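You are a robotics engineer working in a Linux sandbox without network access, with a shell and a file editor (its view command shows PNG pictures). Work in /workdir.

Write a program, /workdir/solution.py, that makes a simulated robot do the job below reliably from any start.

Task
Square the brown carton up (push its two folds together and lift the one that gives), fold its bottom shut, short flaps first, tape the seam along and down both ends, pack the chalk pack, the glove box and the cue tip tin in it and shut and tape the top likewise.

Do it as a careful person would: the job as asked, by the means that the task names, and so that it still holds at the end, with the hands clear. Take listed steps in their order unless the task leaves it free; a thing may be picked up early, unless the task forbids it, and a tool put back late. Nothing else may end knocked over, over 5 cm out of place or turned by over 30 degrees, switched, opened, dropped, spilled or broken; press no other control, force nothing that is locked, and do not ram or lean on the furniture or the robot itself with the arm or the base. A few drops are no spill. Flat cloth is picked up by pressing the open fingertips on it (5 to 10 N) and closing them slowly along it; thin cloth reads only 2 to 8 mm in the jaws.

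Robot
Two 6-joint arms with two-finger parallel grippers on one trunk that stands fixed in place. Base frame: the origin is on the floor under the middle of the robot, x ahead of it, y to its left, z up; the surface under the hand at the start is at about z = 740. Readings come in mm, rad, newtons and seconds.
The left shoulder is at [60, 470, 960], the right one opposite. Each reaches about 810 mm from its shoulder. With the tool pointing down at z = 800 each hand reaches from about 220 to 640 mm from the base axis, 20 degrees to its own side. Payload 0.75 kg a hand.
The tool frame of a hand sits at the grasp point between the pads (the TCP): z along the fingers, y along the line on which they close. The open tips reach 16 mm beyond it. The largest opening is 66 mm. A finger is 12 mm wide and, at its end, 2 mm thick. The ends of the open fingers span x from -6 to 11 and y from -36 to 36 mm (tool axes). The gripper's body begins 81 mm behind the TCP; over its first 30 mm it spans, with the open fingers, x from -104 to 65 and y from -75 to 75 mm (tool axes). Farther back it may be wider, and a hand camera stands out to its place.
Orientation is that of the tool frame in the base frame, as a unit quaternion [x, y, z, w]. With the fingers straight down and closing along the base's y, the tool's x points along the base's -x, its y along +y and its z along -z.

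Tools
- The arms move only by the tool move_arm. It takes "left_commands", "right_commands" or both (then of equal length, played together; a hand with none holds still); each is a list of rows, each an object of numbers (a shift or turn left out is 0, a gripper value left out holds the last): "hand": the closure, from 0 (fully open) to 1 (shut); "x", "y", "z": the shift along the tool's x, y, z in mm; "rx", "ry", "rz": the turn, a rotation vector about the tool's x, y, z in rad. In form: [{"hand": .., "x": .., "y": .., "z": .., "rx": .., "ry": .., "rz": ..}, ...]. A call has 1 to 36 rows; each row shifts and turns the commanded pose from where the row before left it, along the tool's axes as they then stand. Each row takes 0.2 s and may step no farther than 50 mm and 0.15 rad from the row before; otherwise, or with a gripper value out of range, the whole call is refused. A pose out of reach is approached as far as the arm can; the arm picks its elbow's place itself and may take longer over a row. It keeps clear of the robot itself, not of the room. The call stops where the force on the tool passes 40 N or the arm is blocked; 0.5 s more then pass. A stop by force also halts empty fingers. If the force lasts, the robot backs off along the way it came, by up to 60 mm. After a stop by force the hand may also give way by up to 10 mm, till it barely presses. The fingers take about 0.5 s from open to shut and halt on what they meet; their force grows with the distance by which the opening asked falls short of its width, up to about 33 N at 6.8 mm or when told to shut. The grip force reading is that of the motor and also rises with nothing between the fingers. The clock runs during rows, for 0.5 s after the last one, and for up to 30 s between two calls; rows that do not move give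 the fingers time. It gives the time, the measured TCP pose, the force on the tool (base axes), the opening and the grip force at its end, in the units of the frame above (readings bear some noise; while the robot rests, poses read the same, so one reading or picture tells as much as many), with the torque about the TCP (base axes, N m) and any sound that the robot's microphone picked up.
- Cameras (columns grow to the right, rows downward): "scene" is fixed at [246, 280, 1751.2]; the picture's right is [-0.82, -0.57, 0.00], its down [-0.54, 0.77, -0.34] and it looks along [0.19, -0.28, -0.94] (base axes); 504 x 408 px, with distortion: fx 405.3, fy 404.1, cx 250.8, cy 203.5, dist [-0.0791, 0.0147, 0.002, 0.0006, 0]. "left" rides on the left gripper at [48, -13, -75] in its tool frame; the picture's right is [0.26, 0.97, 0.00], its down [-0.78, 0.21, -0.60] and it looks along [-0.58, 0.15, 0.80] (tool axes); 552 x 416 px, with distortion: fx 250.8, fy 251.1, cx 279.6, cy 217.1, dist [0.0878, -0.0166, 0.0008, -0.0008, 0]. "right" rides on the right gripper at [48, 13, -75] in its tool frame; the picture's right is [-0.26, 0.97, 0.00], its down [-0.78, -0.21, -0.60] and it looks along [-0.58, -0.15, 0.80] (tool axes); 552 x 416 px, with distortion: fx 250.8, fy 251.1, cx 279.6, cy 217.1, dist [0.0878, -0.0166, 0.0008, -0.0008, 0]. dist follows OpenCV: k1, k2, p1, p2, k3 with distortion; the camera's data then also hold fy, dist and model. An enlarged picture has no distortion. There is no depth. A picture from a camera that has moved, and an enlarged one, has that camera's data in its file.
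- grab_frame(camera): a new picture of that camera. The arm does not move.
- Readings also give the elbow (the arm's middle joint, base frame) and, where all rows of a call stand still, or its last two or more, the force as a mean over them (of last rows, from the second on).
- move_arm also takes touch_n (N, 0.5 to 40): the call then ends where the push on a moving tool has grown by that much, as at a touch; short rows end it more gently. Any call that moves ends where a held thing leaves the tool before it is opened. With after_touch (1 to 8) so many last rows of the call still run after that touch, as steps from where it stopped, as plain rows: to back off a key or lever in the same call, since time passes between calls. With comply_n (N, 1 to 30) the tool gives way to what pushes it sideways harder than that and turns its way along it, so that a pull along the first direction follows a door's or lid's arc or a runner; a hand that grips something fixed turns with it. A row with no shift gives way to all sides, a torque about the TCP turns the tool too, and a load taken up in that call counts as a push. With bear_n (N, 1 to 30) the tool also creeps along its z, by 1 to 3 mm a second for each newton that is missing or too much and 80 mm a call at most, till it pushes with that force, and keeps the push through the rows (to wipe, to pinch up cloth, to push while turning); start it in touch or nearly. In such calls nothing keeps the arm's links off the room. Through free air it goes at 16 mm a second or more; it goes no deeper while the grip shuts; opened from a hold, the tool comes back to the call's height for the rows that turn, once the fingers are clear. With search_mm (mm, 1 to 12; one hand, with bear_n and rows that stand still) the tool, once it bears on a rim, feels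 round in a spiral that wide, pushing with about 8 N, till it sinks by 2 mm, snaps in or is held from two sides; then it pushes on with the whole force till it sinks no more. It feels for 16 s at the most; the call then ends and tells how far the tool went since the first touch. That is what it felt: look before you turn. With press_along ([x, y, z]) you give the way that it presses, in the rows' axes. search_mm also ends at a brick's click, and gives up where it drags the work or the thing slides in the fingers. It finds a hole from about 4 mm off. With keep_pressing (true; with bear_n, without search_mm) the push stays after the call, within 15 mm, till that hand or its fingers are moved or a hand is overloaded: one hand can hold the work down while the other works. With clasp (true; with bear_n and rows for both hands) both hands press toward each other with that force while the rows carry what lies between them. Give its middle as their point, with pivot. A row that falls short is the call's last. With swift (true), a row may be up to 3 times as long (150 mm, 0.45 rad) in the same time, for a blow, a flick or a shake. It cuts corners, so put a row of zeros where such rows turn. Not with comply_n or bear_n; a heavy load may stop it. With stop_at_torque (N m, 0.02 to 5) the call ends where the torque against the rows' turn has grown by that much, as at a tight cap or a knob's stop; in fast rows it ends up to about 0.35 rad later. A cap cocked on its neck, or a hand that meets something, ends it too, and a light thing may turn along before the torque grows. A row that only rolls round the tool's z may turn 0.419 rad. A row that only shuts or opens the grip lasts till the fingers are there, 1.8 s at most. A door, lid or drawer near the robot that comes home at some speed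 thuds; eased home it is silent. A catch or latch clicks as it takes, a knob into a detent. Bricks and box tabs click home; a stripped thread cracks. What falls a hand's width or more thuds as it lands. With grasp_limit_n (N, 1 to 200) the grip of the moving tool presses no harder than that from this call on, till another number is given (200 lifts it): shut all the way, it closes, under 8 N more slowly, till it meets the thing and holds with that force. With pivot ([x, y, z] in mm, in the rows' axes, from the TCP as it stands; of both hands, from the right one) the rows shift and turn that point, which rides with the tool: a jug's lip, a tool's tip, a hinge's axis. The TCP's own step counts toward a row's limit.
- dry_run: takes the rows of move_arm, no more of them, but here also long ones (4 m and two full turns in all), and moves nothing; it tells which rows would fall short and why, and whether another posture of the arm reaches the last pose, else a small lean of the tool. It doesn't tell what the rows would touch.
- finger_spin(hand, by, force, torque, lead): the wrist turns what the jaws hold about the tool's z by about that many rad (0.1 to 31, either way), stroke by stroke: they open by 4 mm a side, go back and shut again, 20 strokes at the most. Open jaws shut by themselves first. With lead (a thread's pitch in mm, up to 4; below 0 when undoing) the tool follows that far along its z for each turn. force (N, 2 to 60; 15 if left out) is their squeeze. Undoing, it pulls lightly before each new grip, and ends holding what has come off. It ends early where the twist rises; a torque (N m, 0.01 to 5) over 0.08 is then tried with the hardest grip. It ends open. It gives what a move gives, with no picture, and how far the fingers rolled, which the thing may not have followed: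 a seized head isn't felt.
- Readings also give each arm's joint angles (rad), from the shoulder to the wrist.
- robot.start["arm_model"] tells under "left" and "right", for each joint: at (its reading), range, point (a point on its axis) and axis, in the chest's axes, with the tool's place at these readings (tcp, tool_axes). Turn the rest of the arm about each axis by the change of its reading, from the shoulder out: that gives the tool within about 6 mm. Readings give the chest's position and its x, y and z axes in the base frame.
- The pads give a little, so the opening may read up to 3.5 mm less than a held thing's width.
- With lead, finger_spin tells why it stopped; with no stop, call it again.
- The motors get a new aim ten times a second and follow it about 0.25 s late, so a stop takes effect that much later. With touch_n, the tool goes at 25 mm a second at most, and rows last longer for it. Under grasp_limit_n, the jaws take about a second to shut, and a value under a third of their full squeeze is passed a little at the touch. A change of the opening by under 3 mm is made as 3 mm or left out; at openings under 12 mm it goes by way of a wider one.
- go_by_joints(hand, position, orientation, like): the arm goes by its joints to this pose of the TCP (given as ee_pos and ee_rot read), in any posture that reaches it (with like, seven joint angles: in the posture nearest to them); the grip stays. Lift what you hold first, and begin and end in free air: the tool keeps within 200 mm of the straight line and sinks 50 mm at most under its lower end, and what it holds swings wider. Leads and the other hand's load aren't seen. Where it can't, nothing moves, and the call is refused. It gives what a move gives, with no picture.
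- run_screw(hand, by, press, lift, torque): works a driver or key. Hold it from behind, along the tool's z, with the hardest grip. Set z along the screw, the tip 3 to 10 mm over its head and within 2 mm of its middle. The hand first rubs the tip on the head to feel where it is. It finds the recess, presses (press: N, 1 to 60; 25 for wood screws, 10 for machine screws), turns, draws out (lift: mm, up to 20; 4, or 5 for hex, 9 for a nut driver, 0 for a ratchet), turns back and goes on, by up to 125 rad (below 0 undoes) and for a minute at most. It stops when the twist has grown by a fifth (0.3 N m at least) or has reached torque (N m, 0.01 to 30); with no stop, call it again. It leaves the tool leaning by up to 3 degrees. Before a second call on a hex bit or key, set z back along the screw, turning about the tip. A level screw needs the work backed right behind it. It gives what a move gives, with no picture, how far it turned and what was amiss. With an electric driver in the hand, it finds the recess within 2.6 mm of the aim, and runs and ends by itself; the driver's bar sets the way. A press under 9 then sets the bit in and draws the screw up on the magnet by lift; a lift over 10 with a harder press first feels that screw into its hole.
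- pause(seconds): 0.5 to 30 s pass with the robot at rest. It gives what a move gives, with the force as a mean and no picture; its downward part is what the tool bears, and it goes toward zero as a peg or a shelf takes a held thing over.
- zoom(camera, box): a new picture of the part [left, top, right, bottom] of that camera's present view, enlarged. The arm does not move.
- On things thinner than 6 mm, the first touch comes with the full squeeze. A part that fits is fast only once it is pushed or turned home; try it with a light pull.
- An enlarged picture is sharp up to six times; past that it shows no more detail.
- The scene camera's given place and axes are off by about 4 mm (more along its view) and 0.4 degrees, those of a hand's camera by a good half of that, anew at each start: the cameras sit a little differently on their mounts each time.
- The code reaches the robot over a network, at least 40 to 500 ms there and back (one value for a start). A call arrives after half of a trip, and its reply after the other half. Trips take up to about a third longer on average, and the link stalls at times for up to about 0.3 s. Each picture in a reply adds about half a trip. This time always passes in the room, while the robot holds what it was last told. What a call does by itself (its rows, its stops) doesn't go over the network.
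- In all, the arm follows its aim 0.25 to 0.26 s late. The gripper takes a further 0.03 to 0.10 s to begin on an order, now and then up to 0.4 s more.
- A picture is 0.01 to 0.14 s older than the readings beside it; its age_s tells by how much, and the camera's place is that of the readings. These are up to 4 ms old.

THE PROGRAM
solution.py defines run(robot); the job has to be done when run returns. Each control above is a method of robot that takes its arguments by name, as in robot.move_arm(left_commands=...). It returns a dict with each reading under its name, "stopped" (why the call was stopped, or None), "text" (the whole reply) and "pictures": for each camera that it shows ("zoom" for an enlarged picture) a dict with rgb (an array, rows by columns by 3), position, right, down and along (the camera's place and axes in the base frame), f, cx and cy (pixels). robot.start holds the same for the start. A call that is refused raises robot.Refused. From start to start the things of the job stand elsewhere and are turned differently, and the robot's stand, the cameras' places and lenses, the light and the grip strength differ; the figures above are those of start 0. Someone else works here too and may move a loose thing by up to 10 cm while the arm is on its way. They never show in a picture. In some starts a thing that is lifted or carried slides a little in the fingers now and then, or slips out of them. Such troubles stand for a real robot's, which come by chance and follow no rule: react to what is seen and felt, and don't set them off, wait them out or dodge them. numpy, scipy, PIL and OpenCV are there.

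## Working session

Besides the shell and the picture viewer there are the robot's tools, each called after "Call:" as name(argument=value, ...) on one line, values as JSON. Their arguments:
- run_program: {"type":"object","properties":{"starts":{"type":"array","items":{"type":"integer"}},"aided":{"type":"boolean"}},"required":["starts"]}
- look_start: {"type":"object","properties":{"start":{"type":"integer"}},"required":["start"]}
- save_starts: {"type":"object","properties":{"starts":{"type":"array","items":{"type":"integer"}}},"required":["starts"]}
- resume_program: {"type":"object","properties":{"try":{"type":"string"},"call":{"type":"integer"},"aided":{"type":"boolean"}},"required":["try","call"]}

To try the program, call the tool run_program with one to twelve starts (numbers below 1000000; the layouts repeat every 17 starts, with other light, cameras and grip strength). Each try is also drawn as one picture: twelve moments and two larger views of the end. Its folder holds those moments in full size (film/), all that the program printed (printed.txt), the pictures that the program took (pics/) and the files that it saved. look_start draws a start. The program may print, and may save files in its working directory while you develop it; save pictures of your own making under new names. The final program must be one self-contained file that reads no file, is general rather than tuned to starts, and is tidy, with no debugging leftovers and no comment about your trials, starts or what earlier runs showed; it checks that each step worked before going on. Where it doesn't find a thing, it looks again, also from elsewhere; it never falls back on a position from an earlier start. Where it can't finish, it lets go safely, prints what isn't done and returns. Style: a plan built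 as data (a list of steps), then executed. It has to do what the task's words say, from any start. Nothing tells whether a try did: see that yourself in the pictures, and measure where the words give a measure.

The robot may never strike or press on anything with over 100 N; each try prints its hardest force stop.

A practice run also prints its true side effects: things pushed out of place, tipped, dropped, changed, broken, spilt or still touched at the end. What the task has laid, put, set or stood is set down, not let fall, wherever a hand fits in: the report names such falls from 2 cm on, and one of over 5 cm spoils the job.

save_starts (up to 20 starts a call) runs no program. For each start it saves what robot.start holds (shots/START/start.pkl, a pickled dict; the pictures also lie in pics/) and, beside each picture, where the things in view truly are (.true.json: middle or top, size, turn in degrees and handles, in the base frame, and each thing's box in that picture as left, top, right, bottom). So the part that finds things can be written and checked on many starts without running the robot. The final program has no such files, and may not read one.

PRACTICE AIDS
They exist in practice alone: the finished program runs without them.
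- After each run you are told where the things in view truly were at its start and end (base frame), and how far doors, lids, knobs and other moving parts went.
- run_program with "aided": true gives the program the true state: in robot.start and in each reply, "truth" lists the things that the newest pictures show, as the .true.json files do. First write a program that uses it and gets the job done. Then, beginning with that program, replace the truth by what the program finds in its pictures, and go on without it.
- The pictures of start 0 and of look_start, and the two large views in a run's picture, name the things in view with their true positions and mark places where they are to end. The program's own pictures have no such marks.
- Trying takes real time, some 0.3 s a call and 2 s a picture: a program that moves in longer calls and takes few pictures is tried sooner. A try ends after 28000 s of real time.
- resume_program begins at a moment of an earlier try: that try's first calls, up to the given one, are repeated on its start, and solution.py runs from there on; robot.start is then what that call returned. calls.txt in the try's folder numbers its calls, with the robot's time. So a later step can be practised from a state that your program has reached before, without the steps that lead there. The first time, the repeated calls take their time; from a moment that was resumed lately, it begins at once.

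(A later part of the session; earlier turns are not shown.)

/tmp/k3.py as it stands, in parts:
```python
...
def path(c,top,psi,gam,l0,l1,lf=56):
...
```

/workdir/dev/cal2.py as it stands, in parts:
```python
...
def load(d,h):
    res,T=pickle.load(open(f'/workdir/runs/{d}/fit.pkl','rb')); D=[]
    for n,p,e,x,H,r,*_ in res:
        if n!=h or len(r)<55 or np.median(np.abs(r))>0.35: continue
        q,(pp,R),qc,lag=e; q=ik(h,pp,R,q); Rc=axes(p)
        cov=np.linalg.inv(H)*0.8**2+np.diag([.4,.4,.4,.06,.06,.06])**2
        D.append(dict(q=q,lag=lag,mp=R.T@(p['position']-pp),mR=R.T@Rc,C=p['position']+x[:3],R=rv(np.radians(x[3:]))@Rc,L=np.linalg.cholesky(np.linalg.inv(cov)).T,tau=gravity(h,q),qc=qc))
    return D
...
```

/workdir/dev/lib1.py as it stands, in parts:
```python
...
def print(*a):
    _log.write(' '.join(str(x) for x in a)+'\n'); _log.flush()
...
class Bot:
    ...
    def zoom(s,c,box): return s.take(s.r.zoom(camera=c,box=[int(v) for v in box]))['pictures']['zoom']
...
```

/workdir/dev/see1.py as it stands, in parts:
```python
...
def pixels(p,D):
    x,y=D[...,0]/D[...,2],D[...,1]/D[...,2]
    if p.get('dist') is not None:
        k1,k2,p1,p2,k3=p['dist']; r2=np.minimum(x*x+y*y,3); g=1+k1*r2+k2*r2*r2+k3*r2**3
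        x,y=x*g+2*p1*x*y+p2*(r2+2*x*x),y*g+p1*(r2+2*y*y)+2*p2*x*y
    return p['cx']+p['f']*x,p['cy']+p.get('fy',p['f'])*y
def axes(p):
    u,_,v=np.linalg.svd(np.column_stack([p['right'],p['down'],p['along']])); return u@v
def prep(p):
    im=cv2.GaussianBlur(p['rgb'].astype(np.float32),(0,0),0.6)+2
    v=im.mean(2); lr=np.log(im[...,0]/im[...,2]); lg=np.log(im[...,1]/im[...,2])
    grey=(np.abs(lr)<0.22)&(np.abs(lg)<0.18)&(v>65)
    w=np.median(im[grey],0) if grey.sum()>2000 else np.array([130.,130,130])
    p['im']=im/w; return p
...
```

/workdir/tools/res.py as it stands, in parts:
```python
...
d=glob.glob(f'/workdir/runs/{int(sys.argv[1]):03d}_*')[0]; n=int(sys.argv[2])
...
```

```bash
cd /workdir; for f in e16 e17 e18 e19; do echo "## $f"; cat dev/$f.py; done; cat tools/mk.sh tools/res.py tools/lg.sh tools/zz.sh tools/mos.py; cat dev/vis.py; python3 -c "
import json;d=json.load(open('shots/0/pics/000_scene.true.json'));
for t in d['things']: print(t)"; ls shots/0 shots/0/pics; ls runs | tail -8; ls runs/031_start0
```

```text
## e16
def run(robot):
    b=Bot(robot); carton(b)
    o,l=stand(b); o[2]=920.5; w=np.cross(Z,l); gun_tool(b)
    hold=lambda z,F:W(o-l*20+Z*z,framex(l*sin(30)-Z*cos(30),l*1.),-Z*F,0,(-5,0,16))
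    b.goq(left=hold(75,0),right=(gp(b,o+l*145+Z*25,l,18),np.array([0.3,0.5,1.5,1.6,1.2,1.2]))); gun_tool(b)
    b.go(left=[hold(45,0),hold(20,10),hold(0,18)],step=8); carton(b,'held'); b.show(''); b.zoom_at(o,250)
    o,l=stand(b); o[2]=920.5
    P=lambda s,z:o+l*s+Z*z
    b.go(right=[gp(b,P(145,-50),l,8),gp(b,P(125.5,-50),l,8),gp(b,P(125.5,-50),l,8,-l*5)],step=[20,6,6]); carton(b,'wall'); b.show(''); gun_tool(b); b.zoom_at(P(100,0),150)
    b.go(right=gp(b,P(125.5,0),l,8,-l*5),step=6); carton(b,'corner'); b.show(''); gun_tool(b); b.zoom_at(P(100,0),150)
    b.go(right=[gp(b,P(113.5+12*cos(a),12*sin(a)),l,8,-(l*cos(a)+Z*sin(a))*(5+a/18)) for a in (30,60,90)]+[gp(b,P(60,12),l,8,-Z*10)],step=6); carton(b,'top'); b.show(''); gun_tool(b); b.zoom_at(P(100,0),150); names(b)
## e17
def run(robot):
    b=Bot(robot); carton(b)
    o,l=stand(b); o[2]=920.5; w=np.cross(Z,l)
    P=lambda s,z,y=0:o+l*s+Z*z+w*y
    def st(t,c=None):
        carton(b,t); b.show('',['right']); gun_tool(b)
        if c is not None: b.zoom_at(c,170)
    b.go(right=[gp(b,P(123,12),l,8,-l*2+Z*2),gp(b,P(113,18),l,8,-l*3+Z),gp(b,P(100,15),l,8,-l*4-Z*2)],step=6); st('over',P(80,0))
    b.go(right=[gp(b,P(90,12),l,8,-l*3-Z*10),gp(b,P(60,12),l,8,-l*3-Z*12)],step=6); st('top',P(60,0))
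    side=lambda z,F,y=52:W(P(10,z,y),framex(-w*sin(45)-Z*cos(45),-w),F,1,(-5,0,16))
    a=b.aim['left']
    b.go(left=[a.but(F=(0,0,0)),a.but(Z*50,F=(0,0,0)),a.but(Z*70+w*130-l*40,F=(0,0,0))],step=[10,15,25]); st('left off',P(0,0))
    b.goq(left=(side(60,(0,0,0),150),np.radians([-36,22,85,-46,54,-102]))); b.go(left=[side(10,(0,0,0)),side(0,-Z*12-w)],step=[20,5]); b.show('side',['left'])
    b.go(right=[gp(b,P(-20,12),l,15,-l*3-Z*10),gp(b,P(-105,12),l,30,-l*3-Z*8)],step=8); st('near',P(-40,0))
    b.go(right=[gp(b,P(-113.5,12),l,55,-l*3-Z*4)]+[gp(b,P(-113.5-12*sin(a),12*cos(a)),l,58,(l*sin(a)-Z*cos(a))*4-3*(l*cos(a)+Z*sin(a))) for a in (30,60,90)],step=6); st('round',P(-110,-20))
    b.go(right=gp(b,P(-125.5,-50),l,58,l*4-Z*3),step=6); st('down',P(-110,-20))
## e18
def run(robot):
    b=Bot(robot); carton(b)
    o,l=stand(b); o[2]=920.5; w=np.cross(Z,l)
    P=lambda s,z,y=0:o+l*s+Z*z+w*y
    def st(t,c=None):
        b.show(t,['right']); gun_tool(b)
        if c is not None: b.zoom_at(c,130)
    b.go(right=[gp(b,P(0,12),l,15,-Z*4),gp(b,P(-47,12),l,35,-Z*3)],step=10)
    b.goq(right=gp(b,P(-47,12),l,53,-Z*3)); st('crossed',P(-60,0))
    b.go(right=[gp(b,P(-110,12),l,62,-Z*2)],step=8); st('end',P(-110,0))
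    b.go(right=[gp(b,P(-113.5-12*sin(a),12*cos(a)),l,62,(l*sin(a)-Z*cos(a))*2) for a in (30,60,90)],step=5); st('round',P(-110,-20))
    b.go(right=gp(b,P(-125.5,-50),l,62,l*3),step=6); st('down',P(-110,-20))
    def blade(lean,F):
        a=gp(b,P(-113.5,-30),l,lean,F); a.at=a.at+b.mem['G']@[-11.5,27,0]; return a
    b.go(right=gp(b,P(-125.5,-50),l,45,l*3),step=6); st('45',P(-110,-20))
    b.go(right=blade(30,l*4),step=6); st('30',P(-110,-20))
    b.go(right=blade(30,l*0).but(-l*15),step=6); st('away',P(-110,-20))
    b.go(right=blade(40,l*0).but(-l*50+Z*10),step=10); st('away2',P(-110,-20)); carton(b)
## e19
def run(robot):
    b=Bot(robot); carton(b)
    o,l=stand(b); o[2]=920.5; w=np.cross(Z,l)
    P=lambda s,z,y=0:o+l*s+Z*z+w*y
    def st(t,c=None):
        b.show(t,['right']); gun_tool(b)
        if c is not None: b.zoom_at(c,110)
    a=b.aim['left']; b.go(left=a.but(-Z*6,F=-Z*20-w*1)); b.show('left',['left'])
    b.go(right=[gp(b,P(-150,-20),l,65),gp(b,P(-125.5,-12),l,65),gp(b,P(-125.5,-12),l,65,l*7)],step=[15,6,6]); st('on',P(-110,-20))
    b.go(right=gp(b,P(-125.5,-35),l,65,l*7),step=5); st('mid',P(-110,-20))
    b.go(right=gp(b,P(-125.5,-65),l,65,l*7),step=5); st('down',P(-110,-20))
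    b.go(right=gp(b,P(-145,-65),l,65),step=5); st('off',P(-110,-20))
    b.go(right=gp(b,P(-175,-65),l,65),step=5); st('off2',P(-110,-20))
    b.go(right=gp(b,P(-205,-40),l,60),step=5); st('off3',P(-110,-20)); carton(b)
#!/bin/bash
cd /workdir; cat "$@" > solution.py
import sys,json,glob
d=glob.glob(f'/workdir/runs/{int(sys.argv[1]):03d}_*')[0]; n=int(sys.argv[2])
t=[float(l.split()[1]) for l in open(d+'/calls.txt') if l.split()[0]==str(n)][0]
D=[json.loads(l) for l in open(d+'/data.jsonl')]; D=[x for x in D if x['t']<=t+0.11][-1]
open('/workdir/dev/resume.py','w').write('RESUME='+repr(D['state'])+'\n')
print(d,t,D['t'])
#!/bin/bash
cd /workdir; d=$(ls -d runs/* | tail -1); echo $d $(date +%T); cat $d/log.txt | sed -E 's/ [a-z](B|t)=-?0\.[0-4]//g' | cut -c1-${1:-190}; tail -4 $d/printed.txt; tail -1 $d/calls.txt
#!/bin/bash
cd /workdir; d=$(ls -d runs/* | tail -1); python3 tools/mos.py /tmp/m1.png ${2:-3} $(ls $d/pics/*${3:-zoom}.png | tail -${1:-6})
import sys,cv2,numpy as np
out=sys.argv[1]; n=int(sys.argv[2]); fs=sys.argv[3:]
ims=[cv2.imread(f) for f in fs]
h=max(i.shape[0] for i in ims); w=max(i.shape[1] for i in ims)
pad=[]
for f,i in zip(fs,ims):
    c=np.zeros((h,w,3),np.uint8); c[:i.shape[0],:i.shape[1]]=i
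    cv2.putText(c,f.split('/')[-1][:-4],(3,14),0,0.5,(0,255,255),1); pad.append(c)
while len(pad)%n: pad.append(np.zeros((h,w,3),np.uint8))
cv2.imwrite(out,np.vstack([np.hstack(pad[i:i+n]) for i in range(0,len(pad),n)]))
import numpy as np, cv2, json, pickle
def loadpic(f):
    d=json.load(open(f[:-4]+'.json')); d={k:(np.array(v) if isinstance(v,list) else v) for k,v in d.items()}
    d['rgb']=cv2.imread(f)[...,::-1].copy(); return d
def project(p,P):
    d=np.asarray(P,float)-p['position']; z=d@p['along']; x=d@p['right']/z; y=d@p['down']/z
    if p.get('dist') is not None:
        k1,k2,p1,p2,k3=p['dist']; r2=x*x+y*y; g=1+k1*r2+k2*r2*r2+k3*r2**3
        x,y=x*g+2*p1*x*y+p2*(r2+2*x*x),y*g+p1*(r2+2*y*y)+2*p2*x*y
    return np.stack([p['cx']+p['f']*x,p['cy']+p.get('fy',p['f'])*y],-1)
def ortho(p,o,ex,ey,ur,vr,s=1.):
    u=np.arange(ur[0],ur[1],1/s); v=np.arange(vr[1],vr[0],-1/s)
    P=np.array(o,float)+u[None,:,None]*ex+v[:,None,None]*ey
    m=project(p,P).astype(np.float32)
    return cv2.remap(p['rgb'],m[...,0],m[...,1],cv2.INTER_CUBIC)
def grid(im,ur,vr,s,step=20):
    im=im.copy()
    for u in range(int(np.ceil(ur[0]/step))*step,ur[1],step):
        x=int((u-ur[0])*s); im[:,x]=im[:,x]*0.6+np.array([0,100,100]); cv2.putText(im,str(u),(x+1,10),0,0.33,(255,255,0),1)
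    for v in range(int(np.ceil(vr[0]/step))*step+step,vr[1],step):
        y=int((vr[1]-v)*s); im[y]=im[y]*0.6+np.array([0,100,100]); cv2.putText(im,str(v),(1,y-1),0,0.33,(255,255,0),1)
    return im
{'name': 'brown carton', 'centre': [453.0, -30.0, 742.0], 'size': [220.0, 101.0, 4.0], 'yaw': -91.0, 'tilt': 0, 'foot_top_z': [740.0, 743.0]}
{'name': 'chalk pack', 'centre': [568.0, 332.0, 753.0], 'size': [96.0, 49.0, 26.0], 'yaw': 122.0, 'tilt': 0, 'foot_top_z': [740.0, 766.0], 'box': [117, 265, 141, 307]}
{'name': 'brown carton inside', 'top': [408.0, -29.0, 818.0], 'size': [208.0, 138.0], 'yaw': -91.0}
{'name': 'glove box', 'centre': [475.0, 191.0, 756.0], 'size': [80.0, 44.0, 32.0], 'yaw': 31.0, 'tilt': 0, 'foot_top_z': [740.0, 772.0], 'box': [180, 251, 213, 272]}
{'name': 'cue tip tin', 'centre': [331.0, 147.0, 752.0], 'size': [51.0, 51.0, 24.0], 'yaw': -173.0, 'tilt': 0, 'foot_top_z': [740.0, 764.0], 'box': [243, 269, 264, 290]}
{'name': 'brown carton back bottom flap', 'centre': [361.0, -178.0, 751.0], 'handles': [[330.0, -213.0, 751.0]], 'moves': 'turns', 'axis': [-0.02, -1.0, 0.0], 'pivot': [399.0, -179.0, 751.0], 'now': 0.0, 'shut_open': [90.0, 0.0], 'box': [279, 138, 345, 212]}
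{'name': 'brown carton front bottom flap', 'centre': [364.0, -28.0, 742.0], 'handles': [[335.0, 8.0, 742.0]], 'moves': 'turns', 'axis': [0.02, 1.0, 0.0], 'pivot': [402.0, -29.0, 742.0], 'now': 0.0, 'shut_open': [90.0, 0.0], 'box': [246, 195, 315, 258]}
{'name': 'brown carton left bottom flap', 'centre': [369.0, 7.0, 748.0], 'handles': [[338.0, -16.0, 749.0]], 'moves': 'turns', 'axis': [-0.02, -1.0, 0.03], 'pivot': [407.0, 6.0, 748.0], 'now': 0.0, 'shut_open': [90.0, 0.0], 'box': [244, 197, 300, 258]}
{'name': 'brown carton back wall', 'centre': [450.0, -180.0, 751.0], 'moves': 'turns', 'axis': [-1.0, 0.02, 0.0], 'pivot': [448.0, -290.0, 749.0], 'now': 178.0, 'shut_open': [90.0, 0.0], 'box': [247, 119, 324, 197]}
{'name': 'brown carton left wall', 'centre': [454.0, 5.0, 748.0], 'moves': 'turns', 'axis': [-1.0, 0.02, 0.0], 'pivot': [452.0, -70.0, 749.0], 'now': 2.0, 'shut_open': [90.0, 0.0], 'box': [214, 177, 277, 242]}
{'name': 'brown carton back top flap', 'centre': [539.0, -182.0, 751.0], 'handles': [[568.0, -182.0, 751.0]], 'moves': 'turns', 'axis': [0.02, 1.0, 0.0], 'pivot': [500.0, -181.0, 751.0], 'now': 0.0, 'shut_open': [90.0, 0.0], 'box': [225, 106, 291, 175]}
{'name': 'brown carton left top flap', 'centre': [539.0, 3.0, 748.0], 'handles': [[568.0, 3.0, 748.0]], 'moves': 'turns', 'axis': [0.02, 1.0, -0.03], 'pivot': [500.0, 4.0, 748.0], 'now': 0.0, 'shut_open': [90.0, 0.0], 'box': [192, 163, 247, 220]}
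{'name': 'brown carton front top flap', 'centre': [542.0, -32.0, 742.0], 'handles': [[571.0, -32.0, 742.0]], 'moves': 'turns', 'axis': [-0.02, -1.0, 0.0], 'pivot': [504.0, -31.0, 742.0], 'now': 0.0, 'shut_open': [90.0, 0.0], 'box': [191, 161, 247, 219]}
shots/0:
pics
start.pkl

shots/0/pics:
000_left.json
000_left.png
000_left.true.json
000_right.json
000_right.png
000_right.true.json
000_scene.json
000_scene.png
000_scene.true.json
026_start8
027_start8
028_start8
029_start8
030_start8
031_start0
031_start12
031_start5
cal.pkl
calls.txt
data.jsonl
film
film.png
fit.pkl
log.txt
pics
printed.txt
solution.py
```

View /workdir/start0/pics/000_scene.png

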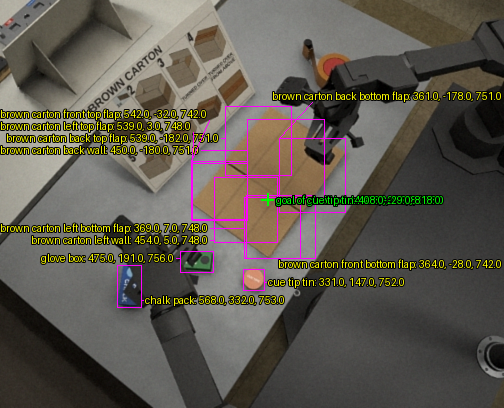

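```bash
cd /workdir; cat > dev/t1.py <<'E'
import sys,pickle; sys.path.insert(0,'dev')
from see1 import *
rows=[]
for d in ('031_start0','031_start12','031_start5'):
    out,T=pickle.load(open(f'runs/{d}/cal.pkl','rb'))
    res,_=pickle.load(open(f'runs/{d}/fit.pkl','rb'))
    for cam in ('scene','left','right'):
        ws=[]
        for e in out:
            if e[0]!=cam: continue
            im=e[1]['rgb'].astype(np.float32)+2; v=im.mean(2); lr=np.log(im[...,0]/im[...,2]); lg=np.log(im[...,1]/im[...,2])
            grey=(np.abs(lr)<0.22)&(np.abs(lg)<0.18)&(v>65); ws.append(np.median(im[grey],0))
        ws=np.array(ws); print(d,cam,np.median(ws,0),ws.min(0),ws.max(0))
    row=[]
    for name in ('chalk pack','glove box','cue tip tin','red tape gun'):
        c=np.array(T[name]['centre'],float); L=[]
        for e in out:
            p=e[1]; D=(c-p['position'])@axes(p)
            if D[2]<50: continue
            u,v=pixels(p,D); s=int((65 if 'gun' not in name else 190)*p['f']/D[2])
            if s*.6<u<552-s*.6 and s*.6<v<300 and e[0]!='scene': L.append((D[2],cv2.resize(cv2.getRectSubPix(p['rgb'],(2*s,2*s),(float(u),float(v))),(190,190),interpolation=cv2.INTER_CUBIC)))
        L.sort(key=lambda v:v[0]); L=[v[1] for v in L]+[np.zeros((190,190,3),np.uint8)]*2
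        row+=L[:2]
    rows.append(np.hstack(row))
print(out[1][1].keys())
cv2.imwrite('/tmp/m1.png',np.vstack(rows)[...,::-1])
for s in range(17):
    st=pickle.load(open(f'shots/{s}/start.pkl','rb')); p=st['pictures']['scene']; print(s,np.round(p['position']),np.round(p['along'],2),round(p['f']),end=' | ')
E
python3 dev/t1.py
```

```text
031_start0 scene [127. 127. 123.] [127. 127. 123.] [127. 127. 123.]
031_start0 left [149. 155. 154.] [129. 136. 135.] [159. 166. 164.]
031_start0 right [137.  144.5 144. ] [124. 131. 132.] [148. 157. 157.]
031_start12 scene [118. 124. 128.] [118. 124. 128.] [118. 124. 128.]
031_start12 left [139.5 136.5 138. ] [126. 124. 125.] [158. 155. 156.]
031_start12 right [139. 143. 144.] [128. 132. 132.] [159. 163. 163.]
031_start5 scene [135. 136. 134.] [135. 136. 134.] [135. 136. 134.]
031_start5 left [141.  144.5 145.5] [124. 127. 127.] [164. 167. 167.]
031_start5 right [135.5 137.5 139. ] [120. 121. 121.] [152. 154. 154.]
dict_keys(['position', 'right', 'down', 'along', 'f', 'cx', 'cy', 'fy', 'dist', 'model', 'age_s', 'rgb'])
0 [ 246.  280. 1751.] [ 0.19 -0.28 -0.94] 405 | 1 [ 137.   21. 1804.] [ 0.27  0.   -0.96] 438 | 2 [  -9. -677. 1244.] [ 0.51  0.72 -0.47] 490 | 3 [  88.  314. 2061.] [ 0.27 -0.3  -0.92] 500 | 4 [ 187.  130. 1737.] [ 0.26 -0.18 -0.95] 415 | 5 [  84. -803. 1038.] [ 0.42  0.88 -0.24] 500 | 6 [ 256.   92. 1752.] [ 0.27 -0.16 -0.95] 434 | 7 [ 400. -675. 1518.] [ 0.03  0.66 -0.75] 438 | 8 [  73. -770. 1084.] [ 0.48  0.84 -0.26] 429 | 9 [ 250.  161. 1728.] [ 0.17 -0.19 -0.97] 399 | 10 [  90. -187. 1790.] [ 0.28  0.06 -0.96] 432 | 11 [ 108. -784. 1077.] [ 0.38  0.89 -0.26] 453 | 12 [  17.  235. 2048.] [ 0.32 -0.19 -0.93] 500 | 13 [ 286. -276. 1724.] [ 0.24  0.22 -0.94] 492 | 14 [ 111. -804. 1118.] [ 0.32  0.89 -0.33] 478 | 15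 [ 315.  -50. 1758.] [ 0.14 -0.   -0.99] 410 | 16 [  145. -1150.  1388.] [ 0.27  0.86 -0.44] 500 | 
```

View /tmp/m1.png

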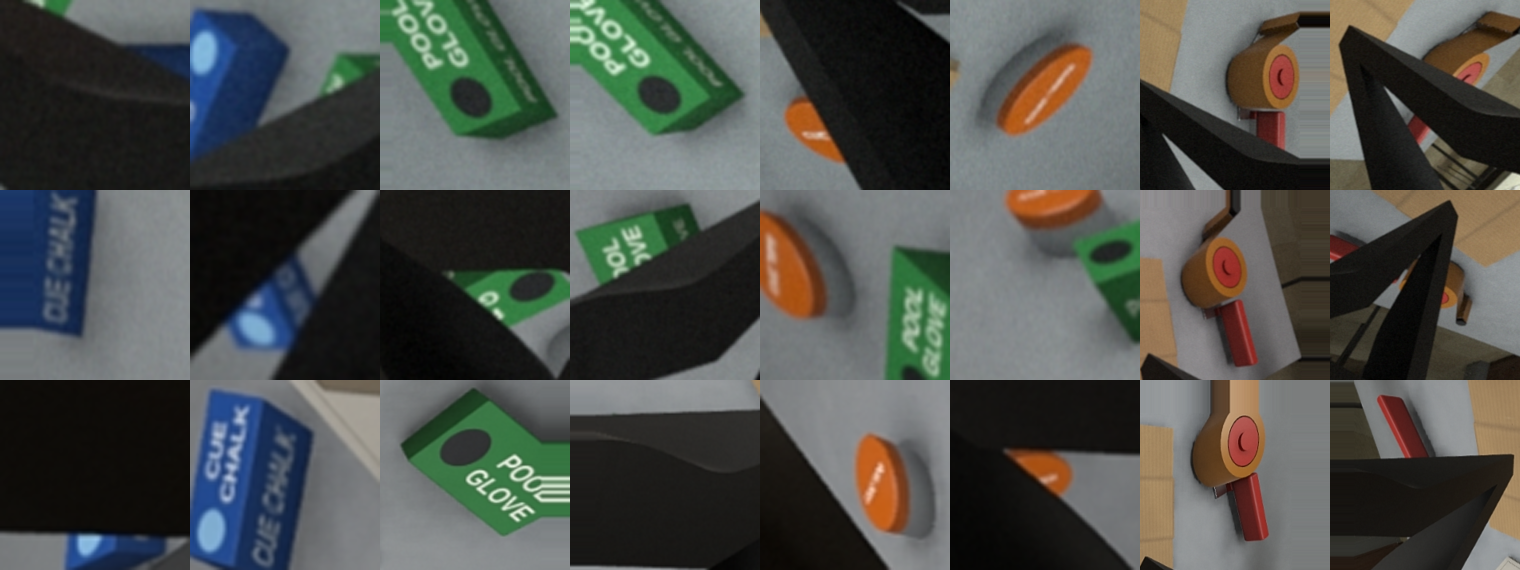

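```bash
cd /workdir; cat > dev/t2.py <<'E'
import sys,pickle; sys.path.insert(0,'dev')
from see1 import *
H=0
ims=[]
for d in ('031_start0','031_start12','031_start5'):
    out,T=pickle.load(open(f'runs/{d}/cal.pkl','rb')); ims+=[prep(e[1])['im'] for e in out[::2]]
for s in range(17):
    st=pickle.load(open(f'shots/{s}/start.pkl','rb')); ims+=[prep(p)['im'] for p in st['pictures'].values()]
import glob
for f in sorted(glob.glob('runs/0[23]*/pics/*zoom.png'))[::3]: ims.append(prep({'rgb':cv2.imread(f)[...,::-1]})['im'])
for im in ims:
    c=im.reshape(-1,3); c=c[c.max(1)>0.3]; a=np.log(c[:,0]/c[:,1]); b=np.log(c[:,1]/c[:,2])
    H=H+np.histogram2d(b,a,bins=(300,300),range=((-1.5,2),(-1.5,2)))[0]
g=cv2.applyColorMap((np.log(H[::-1]+1)/np.log(H.max())*255).astype(np.uint8),cv2.COLORMAP_TURBO); g=cv2.resize(g,(700,700),interpolation=cv2.INTER_NEAREST)
for t in np.arange(-1.5,2,.25):
    x=int((t+1.5)*200); g[:,x]//=2; g[699-x]//=2; cv2.putText(g,f'{t:g}',(x,695),0,.35,(255,255,255)); cv2.putText(g,f'{t:g}',(0,699-x),0,.35,(255,255,255))
# gun ortho views
from vis import ortho,grid
cv2.imwrite('/tmp/m1.png',g)
E
python3 dev/t2.py; python3 - <<'E'
import pickle
out,T=pickle.load(open('/workdir/runs/031_start0/cal.pkl','rb')); print(T['red tape gun'])
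E
grep -l gun runs/*/log.txt | tail -20 | tr '\n' ' '
```

```text
{'name': 'red tape gun', 'centre': [444.0, -501.0, 769.0], 'size': [307.0, 125.0, 58.0], 'yaw': 13.0, 'tilt': 0, 'foot_top_z': [740.0, 798.0], 'handles': [[357.0, -540.0, 769.0]]}
runs/010_start15/log.txt runs/011_start8/log.txt runs/012_start8/log.txt runs/013_start8/log.txt runs/014_start8/log.txt runs/015_start8/log.txt runs/025_start8/log.txt runs/026_start8/log.txt runs/027_start8/log.txt runs/028_start8/log.txt runs/029_start8/log.txt runs/030_start8/log.txt 
```

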